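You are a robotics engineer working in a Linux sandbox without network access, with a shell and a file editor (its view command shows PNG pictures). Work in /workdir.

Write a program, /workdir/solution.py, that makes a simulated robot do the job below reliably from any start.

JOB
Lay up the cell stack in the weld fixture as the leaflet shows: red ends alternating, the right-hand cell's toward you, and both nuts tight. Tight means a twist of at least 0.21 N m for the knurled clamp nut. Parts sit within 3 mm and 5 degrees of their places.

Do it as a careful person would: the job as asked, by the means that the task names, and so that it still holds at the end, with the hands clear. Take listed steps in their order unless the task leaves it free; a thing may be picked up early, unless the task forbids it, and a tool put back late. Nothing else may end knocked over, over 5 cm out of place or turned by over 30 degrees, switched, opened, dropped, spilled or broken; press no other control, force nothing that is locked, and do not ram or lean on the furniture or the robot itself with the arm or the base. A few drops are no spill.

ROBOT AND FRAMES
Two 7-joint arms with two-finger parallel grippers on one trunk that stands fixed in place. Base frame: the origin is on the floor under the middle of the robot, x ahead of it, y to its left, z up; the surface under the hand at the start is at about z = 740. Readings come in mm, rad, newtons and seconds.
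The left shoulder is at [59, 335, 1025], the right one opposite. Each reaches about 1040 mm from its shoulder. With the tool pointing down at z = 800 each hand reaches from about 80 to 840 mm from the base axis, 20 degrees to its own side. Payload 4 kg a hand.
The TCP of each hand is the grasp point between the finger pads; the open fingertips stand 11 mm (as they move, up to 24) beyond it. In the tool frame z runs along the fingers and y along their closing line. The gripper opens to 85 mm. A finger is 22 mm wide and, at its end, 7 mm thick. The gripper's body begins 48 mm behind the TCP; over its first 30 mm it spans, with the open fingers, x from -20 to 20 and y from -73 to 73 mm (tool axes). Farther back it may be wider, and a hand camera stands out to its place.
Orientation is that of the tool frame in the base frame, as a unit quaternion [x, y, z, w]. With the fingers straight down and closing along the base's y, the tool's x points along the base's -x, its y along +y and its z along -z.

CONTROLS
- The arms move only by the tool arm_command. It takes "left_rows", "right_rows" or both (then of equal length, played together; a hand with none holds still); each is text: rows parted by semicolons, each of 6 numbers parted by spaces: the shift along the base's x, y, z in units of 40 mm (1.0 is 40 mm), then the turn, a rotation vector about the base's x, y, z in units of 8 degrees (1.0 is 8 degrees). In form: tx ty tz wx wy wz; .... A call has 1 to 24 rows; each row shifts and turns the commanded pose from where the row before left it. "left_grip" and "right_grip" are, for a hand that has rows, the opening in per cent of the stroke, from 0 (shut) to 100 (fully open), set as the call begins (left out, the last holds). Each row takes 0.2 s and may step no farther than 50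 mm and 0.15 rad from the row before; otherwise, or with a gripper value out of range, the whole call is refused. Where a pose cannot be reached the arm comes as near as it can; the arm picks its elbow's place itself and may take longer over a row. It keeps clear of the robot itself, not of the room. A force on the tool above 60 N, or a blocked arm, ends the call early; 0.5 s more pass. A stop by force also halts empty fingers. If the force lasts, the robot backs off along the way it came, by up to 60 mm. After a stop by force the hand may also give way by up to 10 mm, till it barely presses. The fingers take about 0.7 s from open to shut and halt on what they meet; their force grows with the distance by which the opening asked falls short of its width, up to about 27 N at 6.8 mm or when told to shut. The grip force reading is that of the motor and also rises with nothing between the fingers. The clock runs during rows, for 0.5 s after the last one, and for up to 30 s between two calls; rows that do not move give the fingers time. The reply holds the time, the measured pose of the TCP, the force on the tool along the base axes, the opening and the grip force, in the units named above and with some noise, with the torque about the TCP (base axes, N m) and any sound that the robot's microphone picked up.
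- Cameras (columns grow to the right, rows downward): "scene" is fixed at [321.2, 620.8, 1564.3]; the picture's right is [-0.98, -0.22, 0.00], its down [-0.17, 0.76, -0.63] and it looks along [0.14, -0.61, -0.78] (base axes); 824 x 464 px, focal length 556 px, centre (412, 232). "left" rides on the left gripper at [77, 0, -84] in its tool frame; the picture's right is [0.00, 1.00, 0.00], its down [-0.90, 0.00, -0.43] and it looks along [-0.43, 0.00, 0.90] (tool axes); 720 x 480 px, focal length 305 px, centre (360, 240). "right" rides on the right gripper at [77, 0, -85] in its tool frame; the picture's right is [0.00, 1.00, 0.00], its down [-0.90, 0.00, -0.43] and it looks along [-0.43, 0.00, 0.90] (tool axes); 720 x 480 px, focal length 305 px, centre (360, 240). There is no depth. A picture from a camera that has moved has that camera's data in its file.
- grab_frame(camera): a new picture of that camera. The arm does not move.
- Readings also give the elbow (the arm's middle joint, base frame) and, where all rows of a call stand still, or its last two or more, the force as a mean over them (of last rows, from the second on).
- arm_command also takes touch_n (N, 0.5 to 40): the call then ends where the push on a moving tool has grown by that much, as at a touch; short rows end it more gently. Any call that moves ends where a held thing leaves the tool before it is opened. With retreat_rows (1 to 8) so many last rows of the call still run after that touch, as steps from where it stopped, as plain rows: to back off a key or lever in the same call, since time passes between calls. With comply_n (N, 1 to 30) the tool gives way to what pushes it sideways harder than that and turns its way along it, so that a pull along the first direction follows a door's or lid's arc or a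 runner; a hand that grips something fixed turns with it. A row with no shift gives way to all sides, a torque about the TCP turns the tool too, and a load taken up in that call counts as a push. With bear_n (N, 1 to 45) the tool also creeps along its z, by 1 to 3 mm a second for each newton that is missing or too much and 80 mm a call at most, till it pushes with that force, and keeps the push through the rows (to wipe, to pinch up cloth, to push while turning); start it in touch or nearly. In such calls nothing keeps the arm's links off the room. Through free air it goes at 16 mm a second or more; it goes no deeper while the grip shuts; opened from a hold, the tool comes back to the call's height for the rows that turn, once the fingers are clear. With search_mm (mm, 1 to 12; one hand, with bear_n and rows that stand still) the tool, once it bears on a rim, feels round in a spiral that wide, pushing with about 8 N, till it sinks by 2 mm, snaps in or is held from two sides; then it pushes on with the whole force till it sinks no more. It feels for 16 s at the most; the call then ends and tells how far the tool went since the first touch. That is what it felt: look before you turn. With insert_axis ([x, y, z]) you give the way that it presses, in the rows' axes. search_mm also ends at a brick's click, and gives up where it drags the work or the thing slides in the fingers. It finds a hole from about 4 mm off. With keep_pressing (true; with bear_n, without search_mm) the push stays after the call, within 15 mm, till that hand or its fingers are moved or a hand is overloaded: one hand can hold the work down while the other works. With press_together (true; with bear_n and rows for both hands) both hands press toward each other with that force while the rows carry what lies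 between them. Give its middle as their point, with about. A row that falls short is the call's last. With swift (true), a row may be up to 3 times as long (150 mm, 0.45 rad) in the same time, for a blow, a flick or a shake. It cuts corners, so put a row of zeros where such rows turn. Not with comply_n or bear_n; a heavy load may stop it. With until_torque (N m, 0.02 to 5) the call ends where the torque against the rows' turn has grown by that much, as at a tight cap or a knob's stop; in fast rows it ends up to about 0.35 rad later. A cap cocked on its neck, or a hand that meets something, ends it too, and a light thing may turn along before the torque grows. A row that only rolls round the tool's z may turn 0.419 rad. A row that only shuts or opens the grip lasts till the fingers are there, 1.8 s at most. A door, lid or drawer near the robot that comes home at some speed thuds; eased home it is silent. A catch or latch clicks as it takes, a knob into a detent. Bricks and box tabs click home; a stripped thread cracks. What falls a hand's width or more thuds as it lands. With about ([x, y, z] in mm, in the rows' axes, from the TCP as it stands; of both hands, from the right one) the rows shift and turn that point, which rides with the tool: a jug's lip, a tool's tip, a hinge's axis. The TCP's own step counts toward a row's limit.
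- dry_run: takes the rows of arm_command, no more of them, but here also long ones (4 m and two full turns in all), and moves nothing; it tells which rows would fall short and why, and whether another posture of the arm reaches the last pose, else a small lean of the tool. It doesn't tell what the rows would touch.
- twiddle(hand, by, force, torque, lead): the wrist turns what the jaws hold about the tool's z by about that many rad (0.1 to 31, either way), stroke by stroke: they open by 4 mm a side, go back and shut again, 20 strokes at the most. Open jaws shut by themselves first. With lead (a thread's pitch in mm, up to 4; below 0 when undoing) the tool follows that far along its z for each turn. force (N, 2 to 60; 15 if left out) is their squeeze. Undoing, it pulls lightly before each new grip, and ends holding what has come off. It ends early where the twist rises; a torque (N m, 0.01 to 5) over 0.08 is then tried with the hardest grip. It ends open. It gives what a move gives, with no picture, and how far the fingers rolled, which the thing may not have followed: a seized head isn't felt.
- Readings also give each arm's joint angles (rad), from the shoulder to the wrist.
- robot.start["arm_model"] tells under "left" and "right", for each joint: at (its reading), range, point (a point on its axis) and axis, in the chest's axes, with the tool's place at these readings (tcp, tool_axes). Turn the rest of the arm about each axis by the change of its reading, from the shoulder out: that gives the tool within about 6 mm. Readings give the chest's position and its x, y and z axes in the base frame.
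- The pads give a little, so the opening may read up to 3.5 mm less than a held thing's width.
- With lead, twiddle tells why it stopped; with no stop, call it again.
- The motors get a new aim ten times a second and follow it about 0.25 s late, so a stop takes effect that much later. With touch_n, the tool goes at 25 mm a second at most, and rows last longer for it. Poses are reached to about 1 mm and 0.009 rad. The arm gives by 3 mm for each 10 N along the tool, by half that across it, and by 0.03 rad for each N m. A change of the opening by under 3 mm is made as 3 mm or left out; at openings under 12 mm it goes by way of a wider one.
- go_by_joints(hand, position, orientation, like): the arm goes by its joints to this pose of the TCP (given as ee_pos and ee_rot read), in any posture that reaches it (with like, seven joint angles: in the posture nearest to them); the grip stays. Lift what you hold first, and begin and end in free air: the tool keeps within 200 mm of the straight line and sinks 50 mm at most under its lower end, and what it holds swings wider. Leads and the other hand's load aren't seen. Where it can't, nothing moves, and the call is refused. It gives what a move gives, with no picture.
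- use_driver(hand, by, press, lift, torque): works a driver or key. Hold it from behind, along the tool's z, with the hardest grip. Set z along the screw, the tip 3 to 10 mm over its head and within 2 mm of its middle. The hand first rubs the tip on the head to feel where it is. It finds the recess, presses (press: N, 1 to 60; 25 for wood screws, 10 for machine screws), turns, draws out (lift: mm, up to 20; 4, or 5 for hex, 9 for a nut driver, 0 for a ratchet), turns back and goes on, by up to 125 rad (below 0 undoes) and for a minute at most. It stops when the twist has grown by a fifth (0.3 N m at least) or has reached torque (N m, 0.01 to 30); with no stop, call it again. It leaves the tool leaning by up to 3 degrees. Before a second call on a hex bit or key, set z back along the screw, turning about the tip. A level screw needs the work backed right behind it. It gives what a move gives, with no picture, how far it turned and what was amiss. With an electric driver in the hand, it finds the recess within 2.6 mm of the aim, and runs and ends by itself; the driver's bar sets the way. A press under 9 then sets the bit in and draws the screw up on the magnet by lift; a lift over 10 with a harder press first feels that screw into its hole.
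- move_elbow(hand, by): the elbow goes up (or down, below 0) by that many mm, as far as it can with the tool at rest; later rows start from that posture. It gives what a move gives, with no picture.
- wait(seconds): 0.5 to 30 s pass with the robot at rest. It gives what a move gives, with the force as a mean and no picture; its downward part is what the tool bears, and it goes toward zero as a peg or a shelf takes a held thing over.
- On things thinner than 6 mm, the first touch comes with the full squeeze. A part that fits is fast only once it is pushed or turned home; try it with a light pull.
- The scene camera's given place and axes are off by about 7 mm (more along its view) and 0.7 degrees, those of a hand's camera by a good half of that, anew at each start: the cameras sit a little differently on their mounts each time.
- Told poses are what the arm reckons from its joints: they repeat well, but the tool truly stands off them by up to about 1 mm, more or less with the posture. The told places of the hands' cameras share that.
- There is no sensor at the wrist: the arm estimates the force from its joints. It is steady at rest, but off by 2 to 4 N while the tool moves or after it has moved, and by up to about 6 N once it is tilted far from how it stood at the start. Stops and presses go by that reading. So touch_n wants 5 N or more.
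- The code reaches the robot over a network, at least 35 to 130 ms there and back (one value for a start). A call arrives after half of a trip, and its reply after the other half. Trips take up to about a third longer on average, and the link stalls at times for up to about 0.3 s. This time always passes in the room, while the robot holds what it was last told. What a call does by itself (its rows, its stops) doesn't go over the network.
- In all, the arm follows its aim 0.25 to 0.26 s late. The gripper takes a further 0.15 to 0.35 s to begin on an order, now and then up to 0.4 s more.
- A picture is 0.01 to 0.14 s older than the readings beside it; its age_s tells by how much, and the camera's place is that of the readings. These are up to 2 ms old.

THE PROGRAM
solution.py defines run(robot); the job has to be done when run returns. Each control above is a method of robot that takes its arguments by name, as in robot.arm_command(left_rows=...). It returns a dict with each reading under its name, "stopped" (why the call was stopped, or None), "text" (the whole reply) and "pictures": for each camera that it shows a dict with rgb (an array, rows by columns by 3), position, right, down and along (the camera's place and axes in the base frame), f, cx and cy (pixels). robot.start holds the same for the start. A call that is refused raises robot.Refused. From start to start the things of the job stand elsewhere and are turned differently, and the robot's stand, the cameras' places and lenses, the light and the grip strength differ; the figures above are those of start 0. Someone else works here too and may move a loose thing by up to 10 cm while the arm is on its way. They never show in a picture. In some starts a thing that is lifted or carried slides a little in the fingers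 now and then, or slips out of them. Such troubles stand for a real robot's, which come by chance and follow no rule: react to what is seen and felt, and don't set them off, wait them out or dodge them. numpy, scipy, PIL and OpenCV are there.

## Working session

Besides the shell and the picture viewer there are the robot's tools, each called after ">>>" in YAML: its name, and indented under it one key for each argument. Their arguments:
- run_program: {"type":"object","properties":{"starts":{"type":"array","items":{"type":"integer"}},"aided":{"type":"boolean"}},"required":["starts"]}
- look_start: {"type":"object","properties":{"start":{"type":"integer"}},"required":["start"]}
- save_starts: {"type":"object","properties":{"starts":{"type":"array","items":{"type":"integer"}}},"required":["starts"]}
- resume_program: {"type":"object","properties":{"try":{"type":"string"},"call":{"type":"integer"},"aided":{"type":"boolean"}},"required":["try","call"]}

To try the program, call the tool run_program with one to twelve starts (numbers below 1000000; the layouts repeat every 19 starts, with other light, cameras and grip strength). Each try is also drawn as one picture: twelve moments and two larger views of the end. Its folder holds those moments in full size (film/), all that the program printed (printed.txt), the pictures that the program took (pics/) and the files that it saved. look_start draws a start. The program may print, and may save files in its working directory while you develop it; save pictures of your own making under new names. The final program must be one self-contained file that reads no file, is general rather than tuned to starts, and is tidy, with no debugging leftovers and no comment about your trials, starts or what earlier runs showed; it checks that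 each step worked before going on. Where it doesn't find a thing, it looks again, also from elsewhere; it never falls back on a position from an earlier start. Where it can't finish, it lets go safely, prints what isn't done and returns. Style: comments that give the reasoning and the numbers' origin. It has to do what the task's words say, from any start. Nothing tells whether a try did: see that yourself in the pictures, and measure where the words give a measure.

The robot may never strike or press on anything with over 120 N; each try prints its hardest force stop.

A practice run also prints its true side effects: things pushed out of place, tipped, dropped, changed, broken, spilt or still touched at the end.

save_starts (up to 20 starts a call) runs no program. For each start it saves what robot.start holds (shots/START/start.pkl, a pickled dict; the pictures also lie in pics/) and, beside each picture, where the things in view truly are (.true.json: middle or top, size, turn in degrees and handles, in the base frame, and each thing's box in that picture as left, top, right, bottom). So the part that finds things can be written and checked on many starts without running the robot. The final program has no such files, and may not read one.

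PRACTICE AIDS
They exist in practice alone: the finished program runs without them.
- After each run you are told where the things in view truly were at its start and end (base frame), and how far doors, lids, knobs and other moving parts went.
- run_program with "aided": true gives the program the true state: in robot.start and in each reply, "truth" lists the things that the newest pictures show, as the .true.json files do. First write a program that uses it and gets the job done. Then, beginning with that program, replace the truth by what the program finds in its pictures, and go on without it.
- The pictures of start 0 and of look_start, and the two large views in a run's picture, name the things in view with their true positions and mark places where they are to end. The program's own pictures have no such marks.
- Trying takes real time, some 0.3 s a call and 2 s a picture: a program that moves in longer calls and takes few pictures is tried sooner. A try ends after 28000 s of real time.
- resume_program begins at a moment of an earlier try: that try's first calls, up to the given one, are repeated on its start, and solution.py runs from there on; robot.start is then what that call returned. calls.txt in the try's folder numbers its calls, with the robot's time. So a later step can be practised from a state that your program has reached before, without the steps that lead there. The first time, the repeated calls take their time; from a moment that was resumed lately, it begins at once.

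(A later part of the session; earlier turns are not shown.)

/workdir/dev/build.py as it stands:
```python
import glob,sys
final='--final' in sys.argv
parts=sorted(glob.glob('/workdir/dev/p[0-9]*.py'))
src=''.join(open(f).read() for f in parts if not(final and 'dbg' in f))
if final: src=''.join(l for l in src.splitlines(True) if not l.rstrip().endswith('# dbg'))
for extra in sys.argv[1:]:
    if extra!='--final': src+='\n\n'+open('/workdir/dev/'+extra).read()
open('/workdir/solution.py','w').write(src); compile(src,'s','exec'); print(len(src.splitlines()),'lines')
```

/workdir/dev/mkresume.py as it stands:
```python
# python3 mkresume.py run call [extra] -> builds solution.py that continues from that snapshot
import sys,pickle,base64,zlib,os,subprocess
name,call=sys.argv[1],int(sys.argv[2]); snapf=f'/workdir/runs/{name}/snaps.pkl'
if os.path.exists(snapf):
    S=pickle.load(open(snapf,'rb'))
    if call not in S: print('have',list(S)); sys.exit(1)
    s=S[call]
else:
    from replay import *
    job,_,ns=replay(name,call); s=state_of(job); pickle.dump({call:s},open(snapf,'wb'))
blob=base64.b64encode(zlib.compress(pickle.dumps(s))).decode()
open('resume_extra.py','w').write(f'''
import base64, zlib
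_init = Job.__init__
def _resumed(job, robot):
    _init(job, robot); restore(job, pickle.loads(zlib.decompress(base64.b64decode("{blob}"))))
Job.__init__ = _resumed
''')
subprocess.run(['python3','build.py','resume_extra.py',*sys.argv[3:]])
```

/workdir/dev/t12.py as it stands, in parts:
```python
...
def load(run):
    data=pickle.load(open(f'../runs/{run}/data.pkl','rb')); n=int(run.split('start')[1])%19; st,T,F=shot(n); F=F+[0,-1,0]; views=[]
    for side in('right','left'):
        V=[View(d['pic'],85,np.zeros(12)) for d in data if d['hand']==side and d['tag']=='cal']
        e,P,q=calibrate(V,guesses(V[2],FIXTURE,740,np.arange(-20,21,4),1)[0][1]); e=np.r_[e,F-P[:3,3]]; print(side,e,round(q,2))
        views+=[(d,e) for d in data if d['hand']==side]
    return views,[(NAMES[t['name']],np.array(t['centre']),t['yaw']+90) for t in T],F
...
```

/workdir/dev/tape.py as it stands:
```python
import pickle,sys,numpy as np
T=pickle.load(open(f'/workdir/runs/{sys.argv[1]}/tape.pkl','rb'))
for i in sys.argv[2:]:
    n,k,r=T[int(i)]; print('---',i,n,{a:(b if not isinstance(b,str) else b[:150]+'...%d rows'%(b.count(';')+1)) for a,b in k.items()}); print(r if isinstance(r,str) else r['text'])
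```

>>> resume_program:
  try: "014_start0"
  call: 290

```text
start 0: the program ran to its end; ended at 1149 s after 229 calls; force stops 0; side effects: none; picture: runs/016_start0/film.png
truly, at the start (base frame, mm): prismatic cell middle [632.0, 242.0, 793.0], turned -90.0 degrees; prismatic cell middle [632.0, 184.0, 793.0], turned -90.0 degrees; prismatic cell middle [632.0, 126.0, 793.0], turned -90.0 degrees; prismatic cell middle [632.0, 68.0, 793.0], turned -90.0 degrees; pressure plate middle [642.0, -295.0, 788.0], turned -90.0 degrees; pressure plate middle [642.0, -455.0, 788.0], turned -90.0 degrees; insulating separator middle [642.0, -334.0, 786.0], turned -90.0 degrees; insulating separator middle [642.0, -376.0, 786.0], turned -90.0 degrees; insulating separator middle [642.0, -414.0, 786.0], turned -90.0 degrees; busbar carrier middle [460.0, -378.0, 753.0], turned -84.0 degrees; bridge busbar middle [610.0, 348.0, 750.0], turned 39.0 degrees; bridge busbar middle [417.0, 140.0, 750.0], turned -61.0 degrees; bridge busbar middle [411.0, 274.0, 750.0], turned -160.0 degrees; black pole lug middle [503.0, 74.0, 751.0], turned 20.0 degrees; red pole lug middle [395.0, 17.0, 751.0], turned -57.0 degrees; knurled clamp nut middle [446.0, -43.0, 748.0], turned -20.0 degrees
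truly, at the end (base frame, mm): prismatic cell middle [596.0, -70.0, 801.0], turned -90.0 degrees; prismatic cell middle [597.0, -100.0, 801.0], turned 90.0 degrees; prismatic cell middle [598.0, -131.0, 801.0], turned -90.0 degrees; prismatic cell middle [598.0, -161.0, 801.0], turned 90.0 degrees; pressure plate middle [596.0, -51.0, 796.0], turned 90.0 degrees; pressure plate middle [597.0, -178.0, 796.0], turned 90.0 degrees; insulating separator middle [598.0, -85.0, 794.0], turned 90.0 degrees; insulating separator middle [598.0, -115.0, 794.0], turned 90.0 degrees; insulating separator middle [597.0, -146.0, 794.0], turned 90.0 degrees; busbar carrier middle [597.0, -115.0, 858.0], turned -90.0 degrees; bridge busbar middle [542.0, -116.0, 859.0], turned 90.0 degrees; bridge busbar middle [653.0, -85.0, 859.0], turned -90.0 degrees; bridge busbar middle [652.0, -145.0, 859.0], turned 89.0 degrees; black pole lug middle [542.0, -69.0, 860.0], turned 94.0 degrees; red pole lug middle [542.0, -161.0, 860.0], turned -91.0 degrees; knurled clamp nut middle [597.0, -211.0, 862.0], turned 149.0 degrees
191 1101s]   in hand (-0.15 -0.00 0.10 | 0.02 -0.03 -2.30) w 15.9
[191 1101s]   anchor 0.5 (0.11 -0.10 0.35 | 0.04 -0.04 -0.17)
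[191 1101s]   miss (0.40 -0.26 11.99 | 0.09 -0.36 -2.35)
[193 1102s]   held ['0.66', '0.61', '0.60', '0.58', '0.58', '0.58', '0.57', '0.20', '0.57', '0.19', '0.52'] (-1.22 -0.09 1.30 | -0.00 1.14 -1.46)
[193 1102s]   in hand (0.00 -0.08 0.01 | -0.01 -0.05 1.03) w 15.9
[193 1102s]   anchor 0.51 (0.26 -0.32 0.20 | 0.06 -0.05 -0.17)
[193 1102s]   miss (-0.51 0.24 9.28 | -0.04 0.12 0.95)
[195 1105s]   fed True short 0 (-0.01 -0.44 -0.02 | -0.16 0.11 0.37) [-0.7  0.1  0.7]
[200 1111s]   confirm 0.73 (0.32 -0.28 1.13 | -0.13 0.09 1.97)
[202 1116s] red lug direct_moves right cost 1.8 grasp 150 0 7.5 (393.95 17.77 739.43 | 0.11 -0.04 -146.61) -> (541.44 -160.32 848.20 | 0.00 0.00 179.98)
[204 1120s]   inspect True (0.16 -0.20 0.50 | 0.02 0.04 -0.46)
[207 1123s]   hover 0.69 0.93 (0.11 -0.03 0.45 | 0.09 0.10 0.11) (393.60 17.81 740.37 | 0.22 0.09 -146.96)
[210 1127s]   gripped 15.5 26.6 [ 0.2 -0.2  2. ] (-0.17 0.18 -0.04 | -0.37 0.18 -0.17)
[211 1129s]   lifted 15.5 [-0.1  0.2 -1.5]
[215 1134s]   held ['0.72', '0.66', '0.64', '0.65', '0.65', '0.62', '0.63', '0.64', '0.60', '0.63', '0.59'] (-1.76 0.09 1.47 | -0.01 0.57 0.81)
[215 1134s]   in hand (-0.44 0.07 -0.03 | -0.00 -0.04 -0.73) w 15.5
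[217 1135s]   held ['0.76', '0.69', '0.68', '0.66', '0.64', '0.64', '0.67', '0.65', '0.66', '0.63', '0.57'] (-0.45 0.03 0.59 | 0.00 -0.34 -0.27)
[217 1135s]   in hand (-0.10 0.03 0.12 | 0.00 -0.03 -0.38) w 15.5
[217 1135s]   anchor 0.52 (0.37 -0.14 0.00 | 0.01 -0.03 -0.22)
[217 1135s]   miss (-0.33 0.67 17.62 | 0.23 0.02 -0.20)
[219 1136s]   held ['0.74', '0.68', '0.67', '0.66', '0.64', '0.65', '0.66', '0.65', '0.64', '0.58', '0.61'] (-1.28 0.05 1.45 | 0.00 0.82 -2.13)
[219 1136s]   in hand (-0.00 -0.01 0.06 | -0.01 -0.08 0.92) w 15.5
[219 1136s]   anchor 0.51 (0.34 -0.22 0.03 | 0.00 -0.03 -0.24)
[219 1136s]   miss (-0.26 -0.55 11.85 | -0.12 -0.04 0.74)
[221 1137s]   held ['0.76', '0.69', '0.69', '0.67', '0.63', '0.59', '0.67', '0.65', '0.66', '0.63', '0.61'] (0.05 -0.00 0.02 | -0.01 -0.72 0.87)
[221 1137s]   in hand (0.04 0.00 -0.02 | -0.01 -0.06 0.81) w 15.5
[221 1137s]   anchor 0.51 (0.62 -0.49 0.13 | 0.03 -0.03 -0.20)
[221 1137s]   miss (-0.37 -0.06 8.98 | -0.17 0.00 1.05)
[223 1140s]   fed True short 0 (0.02 0.54 1.37 | 0.20 0.01 -0.02) [-1.1  0.7  1.8]
[228 1146s]   confirm 0.72 (0.14 0.51 1.37 | -0.05 0.40 -0.34)
[229 1149s] real time 257 cpu 13
```

```bash
cd /workdir; mkdir -p bak/a; cp dev/p[0-9]*.py bak/a; grep -v held runs/016_start0/printed.txt | cut -c1-900
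```

```text
[2 464s] carrier direct_moves right cost 0.3 grasp 270 0 11 (459.00 -378.07 739.63 | -0.29 -0.02 5.84) -> (596.46 -114.84 845.00 | 0.00 0.00 -0.02)
[4 466s]   inspect True (0.26 0.53 0.00 | -0.01 0.01 0.03)
[7 469s]   hover 0.55 1.0 (-0.01 0.03 0.21 | 0.09 -0.03 -0.02) (459.19 -377.48 739.84 | -0.21 -0.05 5.85)
[10 474s]   gripped 21.8 26.8 [-0.1  0.6  0. ] (-0.15 0.39 -0.12 | 0.13 0.13 -0.31)
[11 475s]   lifted 21.8 [-0.4  0.  -3.8]
[15 481s]   in hand (-0.29 -0.08 0.15 | 0.10 0.22 -0.20) w 21.8
[17 482s]   in hand (0.00 -0.03 0.02 | 0.05 0.02 0.01) w 21.8
[17 482s]   anchor 0.61 (0.06 -0.01 -0.31 | -0.04 -0.00 -0.02)
[17 482s]   miss (0.17 -0.05 35.56 | -0.19 0.12 -0.33)
[19 484s]   in hand (-0.08 0.00 0.03 | -0.00 -0.01 -0.00) w 21.8
[19 484s]   anchor 0.62 (-0.43 0.14 0.03 | -0.03 0.00 0.01)
[19 484s]   miss (0.18 -0.25 29.40 | -0.19 0.14 0.14)
[21 487s]   fed False short 0 (-0.05 0.35 0.41 | 0.12 -0.15 -0.02) [-1.3  0.2  4.8]
[26 494s]   confirm 0.65 (-0.07 0.19 -0.26 | -0.12 -0.09 0.10)
[28 498s] left nut direct_moves left cost 0.7 grasp 30 0 4 (431.36 -165.88 739.66 | -0.04 0.04 -0.00) -> (596.49 -18.84 868.00 | 0.00 0.00 89.98)
[30 503s]   inspect True (0.32 0.23 -0.59 | -0.01 -0.01 0.00)
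[33 506s]   hover 0.56 1.0 (-0.19 0.03 0.60 | 0.04 -0.06 -0.00) (431.49 -165.63 739.68 | -0.01 -0.03 0.00)
[36 511s]   gripped 30.0 27.0 [-0.8 -0.4  1.4] (0.15 -0.13 0.16 | -0.47 -0.09 0.46)
[37 513s]   lifted 30.0 [-0.5 -1.  -2.6]
[41 519s]   in hand (0.21 -0.03 0.27 | 0.01 -0.02 -0.00) w 30.0
[43 520s]   in hand (0.02 -0.02 0.04 | 0.01 -0.00 0.00) w 30.0
[43 520s]   anchor 0.72 (-0.09 0.10 -0.38 | -0.01 0.01 0.02)
[43 520s]   miss (0.54 0.63 11.99 | 0.27 0.05 -0.01)
[45 522s]   in hand (-0.12 -0.02 0.06 | 0.01 -0.05 0.00) w 30.0
[45 522s]   anchor 0.7 (0.22 0.16 -0.56 | -0.02 0.01 0.03)
[45 522s]   miss (-0.19 -0.99 7.95 | -0.23 -0.16 0.05)
[47 523s]   in hand (-0.16 0.02 0.11 | 0.00 -0.07 -0.00) w 30.0
[47 523s]   anchor 0.72 (-0.02 0.04 -0.35 | -0.01 0.01 -0.00)
[47 523s]   miss (-0.70 0.10 4.00 | -0.16 -0.14 0.03)
[49 525s]   fed False short 0 (0.29 0.37 -3.20 | 0.41 -0.11 -0.49) [-0.8 -0.4 -2.4]
[50 589s]   twiddle t: 589.2
left_ee_pos: [597.4, -19.3, 890.8]
left_ee_rot: [0.263, 0.965, 0.002, 0.0]
left_wrist_force: [-0.4, 1.0, -1.8]
left_mean force: [-0.35, 0.95, -1.89]
left_ft_torque: [-0.13, 0.03, -0.02]
left_width: 45.1
left_finger_force: 0.1
left_joint angles: [0.346, 1.016, -0.674, 0.871, 0.571, 1.405, 2.824]
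left_elbow: [397.1, 216.0, 1250.0]
right_ee_pos: [330.8, -400.9, 1050.6]
right_ee_rot: [0.422, 0.907, 0.0, -0.003]
right_wrist_force: [0.4, 0.8, 0.3]
right_mean force: [0.31, 0.81, 0.22]
right_ft_torque: [-0.06, 0.15, 0.07]
right_width: 85.1
right_finger_force: 0.0
right_joint angles: [-0.777, -0.044, -0.487, 1.883, -0.023, 1.302, 2.567]
right_elbow: [41.1, -319.9, 1445.0]
chest position: [0.1, -0.0, 1024.8]
chest axes: [[1.0, 0.0, 0.0], [0.0, 1.0, 0.0], [0.0, 0.0, 1.0]]
fingers rolled: 15.184
strokes: 6 [596.95 -19.09 889.42   0.22  -0.06 -30.49]
[51 650s]   twiddle t: 649.6
left_ee_pos: [597.1, -19.0, 889.7]
left_ee_rot: [0.259, 0.966, -0.002, 0.004]
left_wrist_force: [-1.4, 1.7, 0.0]
left_mean force: [-1.74, 1.55, 0.03]
left_ft_torque: [-0.2, -0.13, -0.04]
left_width: 45.1
left_finger_force: 0.0
left_joint angles: [0.337, 1.005, -0.665, 0.897, 0.559, 1.375, 2.815]
left_elbow: [395.0, 218.8, 1253.9]
right_ee_pos: [330.8, -400.9, 1050.6]
right_ee_rot: [0.422, 0.907, 0.0, -0.003]
right_wrist_force: [-0.7, 0.3, 0.1]
right_mean force: [-0.75, 0.33, 0.1]
right_ft_torque: [0.07, -0.07, -0.05]
right_width: 85.1
right_finger_force: 0.0
right_joint angles: [-0.777, -0.044, -0.485, 1.883, -0.023, 1.302, 2.567]
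right_elbow: [41.1, -319.9, 1445.0]
chest position: [0.1, -0.0, 1024.8]
chest axes: [[1.0, 0.0, 0.0], [0.0, 1.0, 0.0], [0.0, 0.0, 1.0]]
fingers rolled: 12.566
strokes: 5 [596.65 -18.79 888.32  -0.34  -0.38 -30.02]
[52 710s]   twiddle t: 710.0
left_ee_pos: [597.6, -18.9, 887.7]
left_ee_rot: [0.259, 0.966, -0.004, -0.001]
left_wrist_force: [-1.3, -0.5, -1.5]
left_mean force: [-1.33, -0.8, -1.29]
left_ft_torque: [0.09, -0.14, 0.01]
left_width: 45.1
left_finger_force: 0.1
left_joint angles: [0.337, 1.014, -0.667, 0.883, 0.555, 1.388, 2.822]
left_elbow: [397.1, 219.0, 1251.0]
right_ee_pos: [330.8, -400.9, 1050.6]
right_ee_rot: [0.422, 0.907, 0.0, -0.003]
right_wrist_force: [0.0, -0.5, 0.1]
right_mean force: [0.04, -0.5, 0.1]
right_ft_torque: [0.13, 0.12, 0.01]
right_width: 85.1
right_finger_force: 0.0
right_joint angles: [-0.775, -0.044, -0.483, 1.883, -0.023, 1.302, 2.567]
right_elbow: [41.1, -319.9, 1445.0]
chest position: [0.1, -0.0, 1024.8]
chest axes: [[1.0, 0.0, 0.0], [0.0, 1.0, 0.0], [0.0, 0.0, 1.0]]
fingers rolled: 12.566
strokes: 5 [597.15 -18.69 886.32  -0.41   0.23 -30.02]
[53 736s]    !! twiddle the twist at the wrist rose to the torque asked for []
[53 736s]   twiddle t: 735.9
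left_ee_pos: [597.2, -18.4, 887.8]
left_ee_rot: [0.769, -0.639, 0.003, 0.005]
left_wrist_force: [-2.4, -0.5, -1.9]
left_mean force: [-2.1, -0.58, -1.74]
left_ft_torque: [0.09, -0.24, -0.07]
left_width: 45.1
left_finger_force: 0.1
left_joint angles: [0.485, 0.935, -0.216, 0.906, 0.169, 1.311, 0.73]
left_elbow: [361.0, 177.0, 1276.1]
right_ee_pos: [330.8, -400.9, 1050.6]
right_ee_rot: [0.422, 0.907, 0.0, -0.003]
right_wrist_force: [0.1, -0.6, -0.8]
right_mean force: [0.1, -0.6, -0.85]
right_ft_torque: [0.19, 0.13, -0.03]
right_width: 85.1
right_finger_force: 0.1
right_joint angles: [-0.775, -0.044, -0.483, 1.883, -0.023, 1.302, 2.567]
right_elbow: [41.1, -319.9, 1445.0]
chest position: [0.1, -0.0, 1024.8]
chest axes: [[1.0, 0.0, 0.0], [0.0, 1.0, 0.0], [0.0, 0.0, 1.0]]
fingers rolled: 1.676
strokes: 3
stopped: the twist at the wrist rose to the torque asked for [596.75 -18.19 886.42  -0.66   0.1  100.55]
[58 741s]   confirm 0.62 (-0.59 -0.11 -10.96 | -0.00 0.07 0.00)
[60 746s] right nut direct_moves right cost 0.7 grasp 210 0 4 (445.85 -43.17 739.87 | 0.03 0.06 0.00) -> (596.42 -210.84 868.00 | 0.00 0.00 -0.02)
[62 750s]   inspect True (-0.23 -0.05 -0.00 | -0.01 0.01 -0.00)
[66 754s]   hover 0.66 1.0 (-0.00 0.02 0.43 | -0.01 -0.01 0.00) (445.62 -43.21 740.30 | 0.01 0.05 0.00)
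[69 759s]   gripped 29.2 26.6 [0.4 0.9 0.9] (-0.17 0.40 0.58 | 0.37 0.27 0.20)
[70 761s]   lifted 29.2 [-0.5  0.7 -2.2]
[74 766s]   in hand (0.22 -0.00 -0.12 | 0.02 0.10 -0.00) w 29.2
[76 767s]   in hand (0.12 -0.00 -0.14 | 0.02 0.08 -0.00) w 29.2
[76 767s]   anchor 0.67 (-0.08 0.00 -0.16 | -0.00 0.02 -0.08)
[76 767s]   miss (-0.33 -0.21 11.29 | 0.25 -0.07 0.38)
[78 768s]   in hand (0.08 0.00 -0.10 | 0.02 0.06 -0.00) w 29.2
[78 768s]   anchor 0.68 (-0.06 -0.28 -0.36 | 0.00 0.01 -0.07)
[78 768s]   miss (-0.29 0.01 7.08 | -0.22 -0.23 -0.10)
[80 770s]   fed False short 0 (0.06 0.35 -2.62 | -0.14 -0.14 -0.26) [-0.5  0.7  0.9]
[81 835s]   twiddle t: 834.9
left_ee_pos: [331.5, 400.1, 1050.3]
left_ee_rot: [-0.423, 0.906, -0.002, 0.002]
left_wrist_force: [-1.0, 0.1, -1.2]
left_mean force: [-1.17, 0.23, -1.26]
left_ft_torque: [-0.01, -0.2, 0.05]
left_width: 84.7
left_finger_force: 0.0
left_joint angles: [-0.44, -0.052, -0.168, 1.897, -0.012, 1.292, 2.541]
left_elbow: [37.2, 325.2, 1445.1]
right_ee_pos: [596.9, -210.9, 890.1]
right_ee_rot: [0.005, 1.0, -0.003, 0.004]
right_wrist_force: [0.1, 0.4, -0.4]
right_mean force: [0.06, 0.35, -0.45]
right_ft_torque: [-0.1, -0.05, 0.0]
right_width: 44.4
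right_finger_force: 0.1
right_joint angles: [0.618, 0.78, 0.744, 1.381, -0.534, 1.176, -2.972]
right_elbow: [308.0, -162.0, 1320.9]
chest position: [0.1, -0.0, 1024.8]
chest axes: [[1.0, 0.0, 0.0], [0.0, 1.0, 0.0], [0.0, 0.0, 1.0]]
fingers rolled: 16.232
strokes: 6 [ 596.55 -210.45  889.12   -0.35   -0.46   -0.57]
[82 894s]   twiddle t: 894.4
left_ee_pos: [331.4, 400.0, 1050.4]
left_ee_rot: [-0.423, 0.906, -0.002, 0.002]
left_wrist_force: [-0.9, 1.1, 0.0]
left_mean force: [-0.78, 0.86, 0.03]
left_ft_torque: [-0.11, -0.12, -0.02]
left_width: 84.7
left_finger_force: 0.1
left_joint angles: [-0.438, -0.052, -0.168, 1.897, -0.012, 1.292, 2.541]
left_elbow: [37.2, 325.2, 1445.1]
right_ee_pos: [596.5, -210.6, 887.4]
right_ee_rot: [0.008, 1.0, -0.007, 0.004]
right_wrist_force: [-0.7, 0.7, -0.8]
right_mean force: [-0.69, 0.81, -0.82]
right_ft_torque: [-0.24, -0.09, -0.04]
right_width: 44.4
right_finger_force: 0.0
right_joint angles: [0.637, 0.794, 0.775, 1.382, -0.553, 1.183, -2.967]
right_elbow: [308.0, -155.1, 1315.9]
chest position: [0.1, -0.0, 1024.8]
chest axes: [[1.0, 0.0, 0.0], [0.0, 1.0, 0.0], [0.0, 0.0, 1.0]]
fingers rolled: 12.566
strokes: 5 [ 596.15 -210.15  886.42   -0.81   -0.45   -0.92]
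[83 964s]    !! twiddle the twist at the wrist rose to the torque asked for []
[83 964s]   twiddle t: 963.8
left_ee_pos: [331.4, 400.0, 1050.4]
left_ee_rot: [-0.423, 0.906, -0.002, 0.002]
left_wrist_force: [-0.4, 1.5, 0.1]
left_mean force: [-0.33, 1.32, -0.1]
left_ft_torque: [-0.21, -0.03, 0.09]
left_width: 84.7
left_finger_force: 0.0
left_joint angles: [-0.438, -0.052, -0.166, 1.897, -0.012, 1.293, 2.541]
left_elbow: [37.2, 325.2, 1445.1]
right_ee_pos: [596.9, -210.7, 884.0]
right_ee_rot: [-0.371, 0.929, -0.007, -0.004]
right_wrist_force: [-1.5, 0.5, 0.5]
right_mean force: [-1.46, 0.48, 0.49]
right_ft_torque: [-0.24, -0.26, 0.01]
right_width: 44.4
right_finger_force: 0.0
right_joint angles: [0.548, 0.761, 0.597, 1.372, -0.422, 1.141, -2.288]
right_elbow: [313.0, -183.1, 1327.0]
chest position: [0.1, -0.0, 1024.8]
chest axes: [[1.0, 0.0, 0.0], [0.0, 1.0, 0.0], [0.0, 0.0, 1.0]]
fingers rolled: 11.345
strokes: 6
stopped: the twist at the wrist rose to the torque asked for [ 596.55 -210.25  883.02   -0.91    0.13 -316.46]
[88 969s]   confirm 0.67 (-1.46 -0.82 -9.13 | -0.06 -0.15 0.00)
[89 969s] far left bridge direct_moves right cost 1.8 grasp 0 0 7.5 (416.77 140.20 738.80 | -0.10 -0.03 28.88) -> (651.47 -84.53 848.20 | 0.00 0.00 -0.02)
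[93 982s]   inspect True (-0.25 -0.08 0.08 | -0.01 -0.03 0.09)
[97 986s]   hover 0.65 1.0 (-0.12 0.21 0.31 | -0.02 -0.06 -0.04) (416.39 140.13 739.20 | -0.12 -0.13 28.93)
[100 990s]   gripped 15.9 25.9 [-0.1 -0.3  1.6] (0.13 -0.67 -0.17 | -0.10 0.02 -0.03)
[101 992s]   lifted 15.9 [-0.3 -0.3 -2.6]
[105 998s]   in hand (-0.38 0.01 0.05 | -0.00 0.08 -0.00) w 15.9
[107 999s]   in hand (-0.11 0.00 0.13 | -0.00 0.08 0.01) w 15.9
[107 999s]   anchor 0.56 (-0.44 -0.03 0.23 | 0.01 0.06 -0.25)
[107 999s]   miss (0.69 0.70 17.43 | 0.01 0.03 0.51)
[109 1000s]   in hand (-0.07 0.01 0.08 | -0.00 0.07 -0.00) w 15.9
[109 1000s]   anchor 0.58 (-0.42 -0.23 0.09 | 0.03 0.05 -0.23)
[109 1000s]   miss (-0.71 -0.32 11.88 | -0.06 0.16 -0.05)
[111 1001s]   in hand (-0.02 -0.01 0.03 | -0.00 0.07 0.01) w 15.9
[111 1001s]   anchor 0.57 (-0.18 -0.20 0.10 | 0.02 0.05 -0.28)
[111 1001s]   miss (-0.27 0.12 9.36 | -0.06 0.17 0.02)
[113 1004s]   fed False short 0 (0.15 0.41 0.56 | 0.09 -0.22 -0.03) [-1.5 -0.6  5.7]
[118 1010s]   confirm 0.77 (0.04 -0.05 0.70 | 0.08 0.12 -0.36)
[119 1010s] far right bridge direct_moves right cost 2.4 grasp 270 6 7.5 (410.99 274.19 738.30 | 0.01 0.06 109.97) -> (651.45 -145.19 848.20 | 0.00 0.00 -0.02)
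[121 1014s]   inspect True (0.02 0.45 0.86 | -0.05 0.01 0.04)
[124 1018s]   hover 0.67 1.0 (0.19 0.17 0.42 | -0.13 0.00 -0.09) (410.32 274.17 739.58 | -0.18 0.08 109.93)
[127 1022s]   gripped 24.1 26.5 [-0.7 -0.4  0.1] (-0.10 0.46 -0.09 | -0.39 0.07 0.12)
[128 1023s]   lifted 24.1 [-0.2  0.3 -2.8]
[132 1031s]   in hand (0.13 0.03 -0.07 | 0.00 -0.08 -0.02) w 24.1
[134 1032s]   in hand (0.01 0.04 -0.03 | 0.00 -0.06 -0.02) w 24.1
[134 1032s]   anchor 0.63 (-0.24 -0.14 0.33 | -0.07 -0.04 -0.22)
[134 1032s]   miss (0.44 0.00 16.13 | -0.13 -0.19 0.25)
[136 1033s]   in hand (-0.01 0.02 0.01 | -0.00 -0.02 -0.01) w 24.1
[136 1033s]   anchor 0.62 (-0.26 0.17 0.07 | -0.09 -0.02 -0.24)
[136 1033s]   miss (0.56 0.46 12.81 | 0.33 -0.14 -0.32)
[138 1034s]   in hand (-0.03 0.00 -0.02 | -0.00 -0.02 -0.01) w 24.1
[138 1034s]   anchor 0.61 (-0.53 -0.01 0.23 | -0.09 -0.04 -0.23)
[138 1034s]   miss (-0.27 0.02 9.13 | -0.34 0.28 0.16)
[140 1037s]   fed False short 0 (0.60 0.48 0.41 | 0.26 -0.24 -0.37) [-0.5  0.4  5.6]
[145 1043s]   confirm 0.8 (-0.08 0.06 0.99 | -0.14 0.22 -0.56)
[147 1047s] near bridge direct_moves left cost 2.1 grasp 270 0 7.5 (609.95 348.53 738.70 | -0.13 -0.04 128.88) -> (541.46 -114.82 848.20 | 0.00 0.00 179.98)
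[149 1050s]   inspect True (0.40 0.60 0.23 | -0.00 -0.01 -0.24)
[152 1054s]   hover 0.7 1.0 (-0.08 0.04 0.51 | -0.03 0.01 0.07) (609.25 348.37 739.44 | -0.17 -0.04 128.70)
[155 1058s]   gripped 24.1 26.9 [-0.5  0.4 -0.5] (0.16 -0.13 -0.43 | -0.27 -0.31 -0.20)
[156 1060s]   lifted 24.1 [ 0.6 -1.2 -1.1]
[160 1066s]   in hand (0.42 -0.02 -0.09 | -0.00 -0.00 -0.00) w 24.1
[162 1068s]   in hand (0.05 -0.01 -0.13 | -0.01 -0.04 0.00) w 24.1
[162 1068s]   anchor 0.57 (-0.02 0.05 0.01 | 0.02 -0.05 -0.16)
[162 1068s]   miss (-0.07 -0.36 16.99 | 0.14 0.27 0.30)
[164 1069s]   in hand (0.15 0.00 -0.14 | -0.00 -0.04 0.01) w 24.1
[164 1069s]   anchor 0.54 (0.13 -0.06 0.06 | 0.01 -0.03 -0.13)
[164 1069s]   miss (-0.12 -0.49 11.75 | -0.37 0.16 0.29)
[166 1070s]   in hand (-0.09 -0.01 -0.01 | -0.01 -0.01 0.02) w 24.1
[166 1070s]   anchor 0.56 (0.18 0.04 0.09 | 0.04 -0.02 -0.15)
[166 1070s]   miss (-0.01 -0.11 9.25 | 0.23 -0.22 -0.20)
[168 1072s]   fed False short 0 (0.04 0.17 -0.45 | 0.02 0.21 0.28) [-0.7  1.1  4.6]
[173 1078s]   confirm 0.76 (0.40 0.63 -0.12 | 0.01 -0.04 -0.13)
[174 1078s] black lug direct_moves left cost 1.8 grasp 240 0 7.5 (502.83 73.94 739.48 | -0.06 -0.01 109.95) -> (541.48 -69.33 848.20 | 0.00 0.00 179.98)
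[176 1084s]   inspect True (0.23 -0.38 0.37 | -0.01 0.00 0.53)
[179 1087s]   hover 0.65 0.89 (-0.08 0.08 -0.16 | -0.04 0.04 -0.22) (503.07 74.18 739.69 | -0.11 0.04 110.27)
[182 1091s]   gripped 15.9 27.5 [ 1.2  0.5 -1.1] (0.15 -0.10 -0.16 | 0.47 -0.04 0.14)
[183 1093s]   lifted 15.9 [-0.9  0.6  0. ]
[187 1099s]   in hand (-0.10 0.06 -0.00 | 0.02 -0.12 -2.31) w 15.9
[189 1100s]   in hand (-0.03 -0.00 0.05 | 0.01 -0.10 -0.82) w 15.9
[189 1100s]   anchor 0.52 (0.20 -0.13 0.21 | 0.05 -0.04 -0.19)
[189 1100s]   miss (-0.32 0.12 16.84 | -0.01 0.11 -0.53)
[191 1101s]   in hand (-0.15 -0.00 0.10 | 0.02 -0.03 -2.30) w 15.9
[191 1101s]   anchor 0.5 (0.11 -0.10 0.35 | 0.04 -0.04 -0.17)
[191 1101s]   miss (0.40 -0.26 11.99 | 0.09 -0.36 -2.35)
[193 1102s]   in hand (0.00 -0.08 0.01 | -0.01 -0.05 1.03) w 15.9
[193 1102s]   anchor 0.51 (0.26 -0.32 0.20 | 0.06 -0.05 -0.17)
[193 1102s]   miss (-0.51 0.24 9.28 | -0.04 0.12 0.95)
[195 1105s]   fed True short 0 (-0.01 -0.44 -0.02 | -0.16 0.11 0.37) [-0.7  0.1  0.7]
[200 1111s]   confirm 0.73 (0.32 -0.28 1.13 | -0.13 0.09 1.97)
[202 1116s] red lug direct_moves right cost 1.8 grasp 150 0 7.5 (393.95 17.77 739.43 | 0.11 -0.04 -146.61) -> (541.44 -160.32 848.20 | 0.00 0.00 179.98)
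[204 1120s]   inspect True (0.16 -0.20 0.50 | 0.02 0.04 -0.46)
[207 1123s]   hover 0.69 0.93 (0.11 -0.03 0.45 | 0.09 0.10 0.11) (393.60 17.81 740.37 | 0.22 0.09 -146.96)
[210 1127s]   gripped 15.5 26.6 [ 0.2 -0.2  2. ] (-0.17 0.18 -0.04 | -0.37 0.18 -0.17)
[211 1129s]   lifted 15.5 [-0.1  0.2 -1.5]
[215 1134s]   in hand (-0.44 0.07 -0.03 | -0.00 -0.04 -0.73) w 15.5
[217 1135s]   in hand (-0.10 0.03 0.12 | 0.00 -0.03 -0.38) w 15.5
[217 1135s]   anchor 0.52 (0.37 -0.14 0.00 | 0.01 -0.03 -0.22)
[217 1135s]   miss (-0.33 0.67 17.62 | 0.23 0.02 -0.20)
[219 1136s]   in hand (-0.00 -0.01 0.06 | -0.01 -0.08 0.92) w 15.5
[219 1136s]   anchor 0.51 (0.34 -0.22 0.03 | 0.00 -0.03 -0.24)
[219 1136s]   miss (-0.26 -0.55 11.85 | -0.12 -0.04 0.74)
[221 1137s]   in hand (0.04 0.00 -0.02 | -0.01 -0.06 0.81) w 15.5
[221 1137s]   anchor 0.51 (0.62 -0.49 0.13 | 0.03 -0.03 -0.20)
[221 1137s]   miss (-0.37 -0.06 8.98 | -0.17 0.00 1.05)
[223 1140s]   fed True short 0 (0.02 0.54 1.37 | 0.20 0.01 -0.02) [-1.1  0.7  1.8]
[228 1146s]   confirm 0.72 (0.14 0.51 1.37 | -0.05 0.40 -0.34)
[229 1149s] real time 257 cpu 13
```

View /workdir/runs/016_start0/film.png

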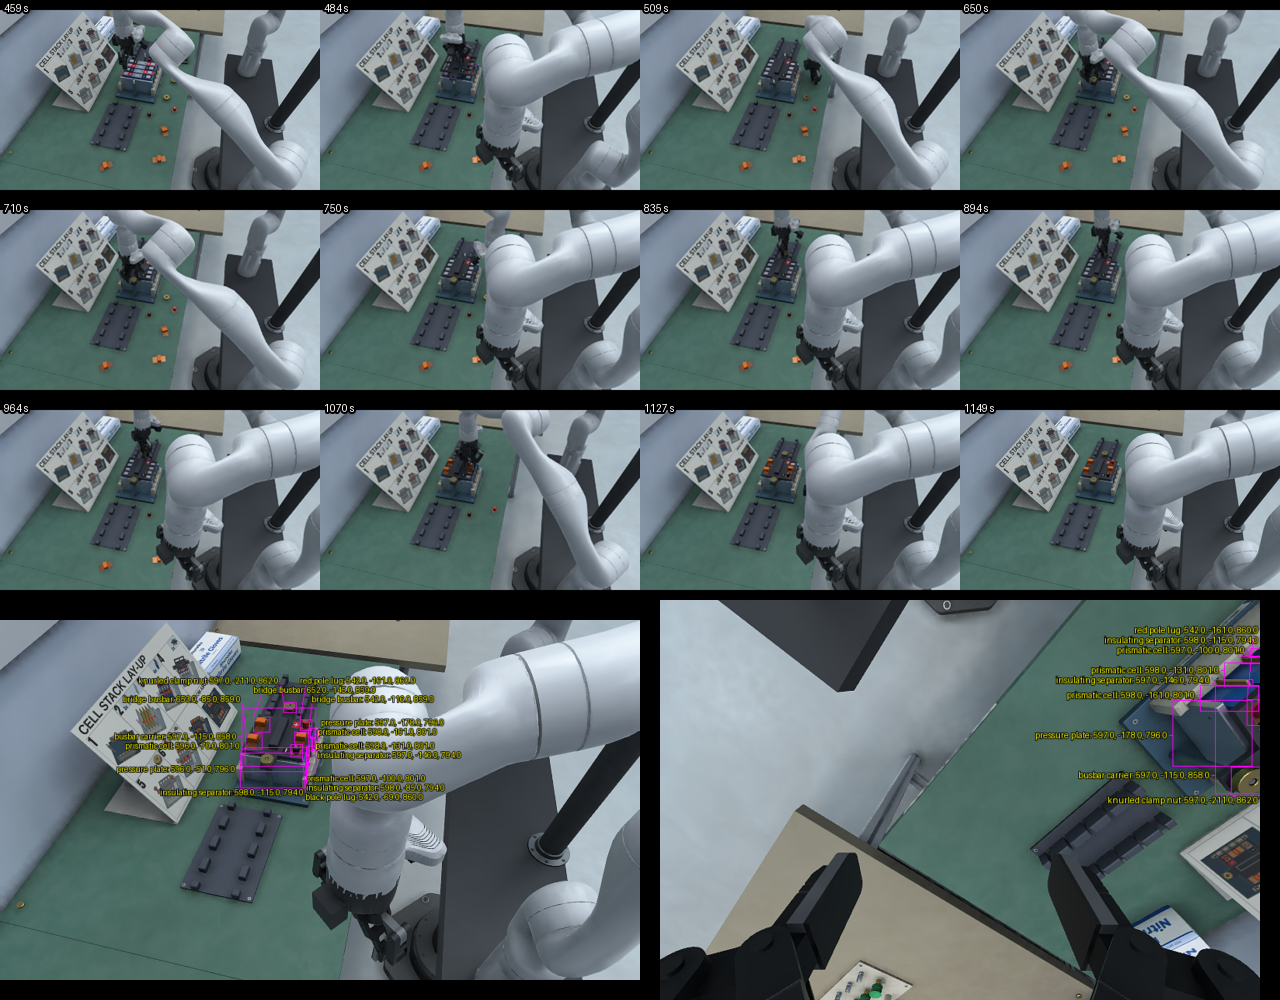

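```bash
cd /workdir; ls runs/016_start0 runs/016_start0/film; ls runs/016_start0/pics | tail -5
```

```text
runs/016_start0:
calls.txt
film
film.png
pics
printed.txt
snaps.pkl
solution.py
tape.pkl

runs/016_start0/film:
00_459s.png
01_484s.png
02_509s.png
03_650s.png
04_710s.png
05_750s.png
06_835s.png
07_894s.png
08_964s.png
09_1070s.png
10_1127s.png
11_1149s.png
560_right.png
562_right.json
562_right.png
569_right.json
569_right.png
```

```bash
cd /workdir/dev; grep -n twiddle ../runs/016_start0/calls.txt; head -3 ../runs/016_start0/calls.txt; python3 tape.py 016_start0 49 80 | grep -E "ee_pos|^---|force|torque"; python3 - <<'E'
import pickle
print(list(pickle.load(open('/workdir/runs/016_start0/snaps.pkl','rb'))))
T=pickle.load(open('/workdir/runs/016_start0/tape.pkl','rb')); print({k:v for k,v in T[53][2].items() if k!='text'})
E
ls ../runs/016_start0/pics | tail -62 | tr '\n' ' '
```

```text
340:340 589.2 s twiddle
341:341 649.6 s twiddle
342:342 710.0 s twiddle
343:343 735.9 s twiddle
371:371 834.9 s twiddle
372:372 894.4 s twiddle
373:373 963.8 s twiddle
1 3.2 s arm_command
2 4.9 s arm_command
3 5.0 s grab_frame
--- 49 arm_command {'left_rows': '0.000000 0.000000 -0.028125 0.000000 0.000000 0.000000;0.000000 0.000000 -0.056250 -0.000000 -0.000000 -0.000000;0.000000 0.000000 -0.028125 -0.000000...3 rows', 'touch_n': 8.0}
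left_ee_pos: [596.7, -18.9, 892.7]
left_wrist_force: [-0.8, -0.4, -2.4]
left_ft_torque: [0.05, -0.1, 0.02]
left_finger_force: 26.9
right_ee_pos: [330.8, -400.9, 1050.6]
right_wrist_force: [0.0, 0.2, -0.7]
right_ft_torque: [-0.04, 0.02, 0.01]
right_finger_force: 0.1
--- 80 arm_command {'right_rows': '0.000000 0.000000 -0.028125 -0.000000 0.000000 0.000000;0.000000 0.000000 -0.056250 0.000000 -0.000000 -0.000000;0.000000 0.000000 -0.028125 0.000000 ...3 rows', 'touch_n': 8.0}
left_ee_pos: [331.6, 400.1, 1050.3]
left_wrist_force: [-0.9, -0.8, -1.8]
left_ft_torque: [0.22, -0.09, -0.12]
left_finger_force: 0.0
right_ee_pos: [597.0, -211.0, 893.3]
right_wrist_force: [-0.5, 0.7, 0.9]
right_ft_torque: [-0.21, 0.06, 0.17]
right_finger_force: 26.5
[0, 26, 58, 88, 118, 145, 173, 200]
{'stopped': 'the twist at the wrist rose to the torque asked for', 't': 735.9, 'left_ee_pos': [597.2, -18.4, 887.8], 'left_ee_rot': [0.769, -0.639, 0.003, 0.005], 'left_wrist_force': [-2.4, -0.5, -1.9], 'left_mean force': [-2.1, -0.58, -1.74], 'left_ft_torque': [0.09, -0.24, -0.07], 'left_width': 45.1, 'left_finger_force': 0.1, 'left_joint angles': [0.485, 0.935, -0.216, 0.906, 0.169, 1.311, 0.73], 'left_elbow': [361.0, 177.0, 1276.1], 'right_ee_pos': [330.8, -400.9, 1050.6], 'right_ee_rot': [0.422, 0.907, 0.0, -0.003], 'right_wrist_force': [0.1, -0.6, -0.8], 'right_mean force': [0.1, -0.6, -0.85], 'right_ft_torque': [0.19, 0.13, -0.03], 'right_width': 85.1, 'right_finger_force': 0.1, 'right_joint angles': [-0.775, -0.044, -0.483, 1.883, -0.023, 1.302, 2.567], 'right_elbow': [41.1, -319.9, 1445.0], 'chest position': [0.1, -0.0, 1024.8], 'chest axes': [[1.0, 0.0, 0.0], [0.0, 1.0, 0.0], [0.0, 0.0, 1.0]], 'fingers rolled': 1.676, 'strokes': 3, 'pictures': {}}
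447_right.json 447_right.png 449_right.json 449_right.png 456_right.json 456_right.png 459_right.json 459_right.png 463_right.json 463_right.png 471_right.json 471_right.png 473_right.json 473_right.png 475_right.json 475_right.png 477_right.json 477_right.png 484_right.json 484_right.png 488_left.json 488_left.png 491_left.json 491_left.png 499_left.json 499_left.png 501_left.json 501_left.png 503_left.json 503_left.png 506_left.json 506_left.png 513_left.json 513_left.png 516_left.json 516_left.png 519_left.json 519_left.png 527_left.json 527_left.png 529_left.json 529_left.png 531_left.json 531_left.png 533_left.json 533_left.png 540_left.json 540_left.png 544_right.json 544_right.png 547_right.json 547_right.png 556_right.json 556_right.png 558_right.json 558_right.png 560_right.json 560_right.png 562_right.json 562_right.png 569_right.json 569_right.png 
```

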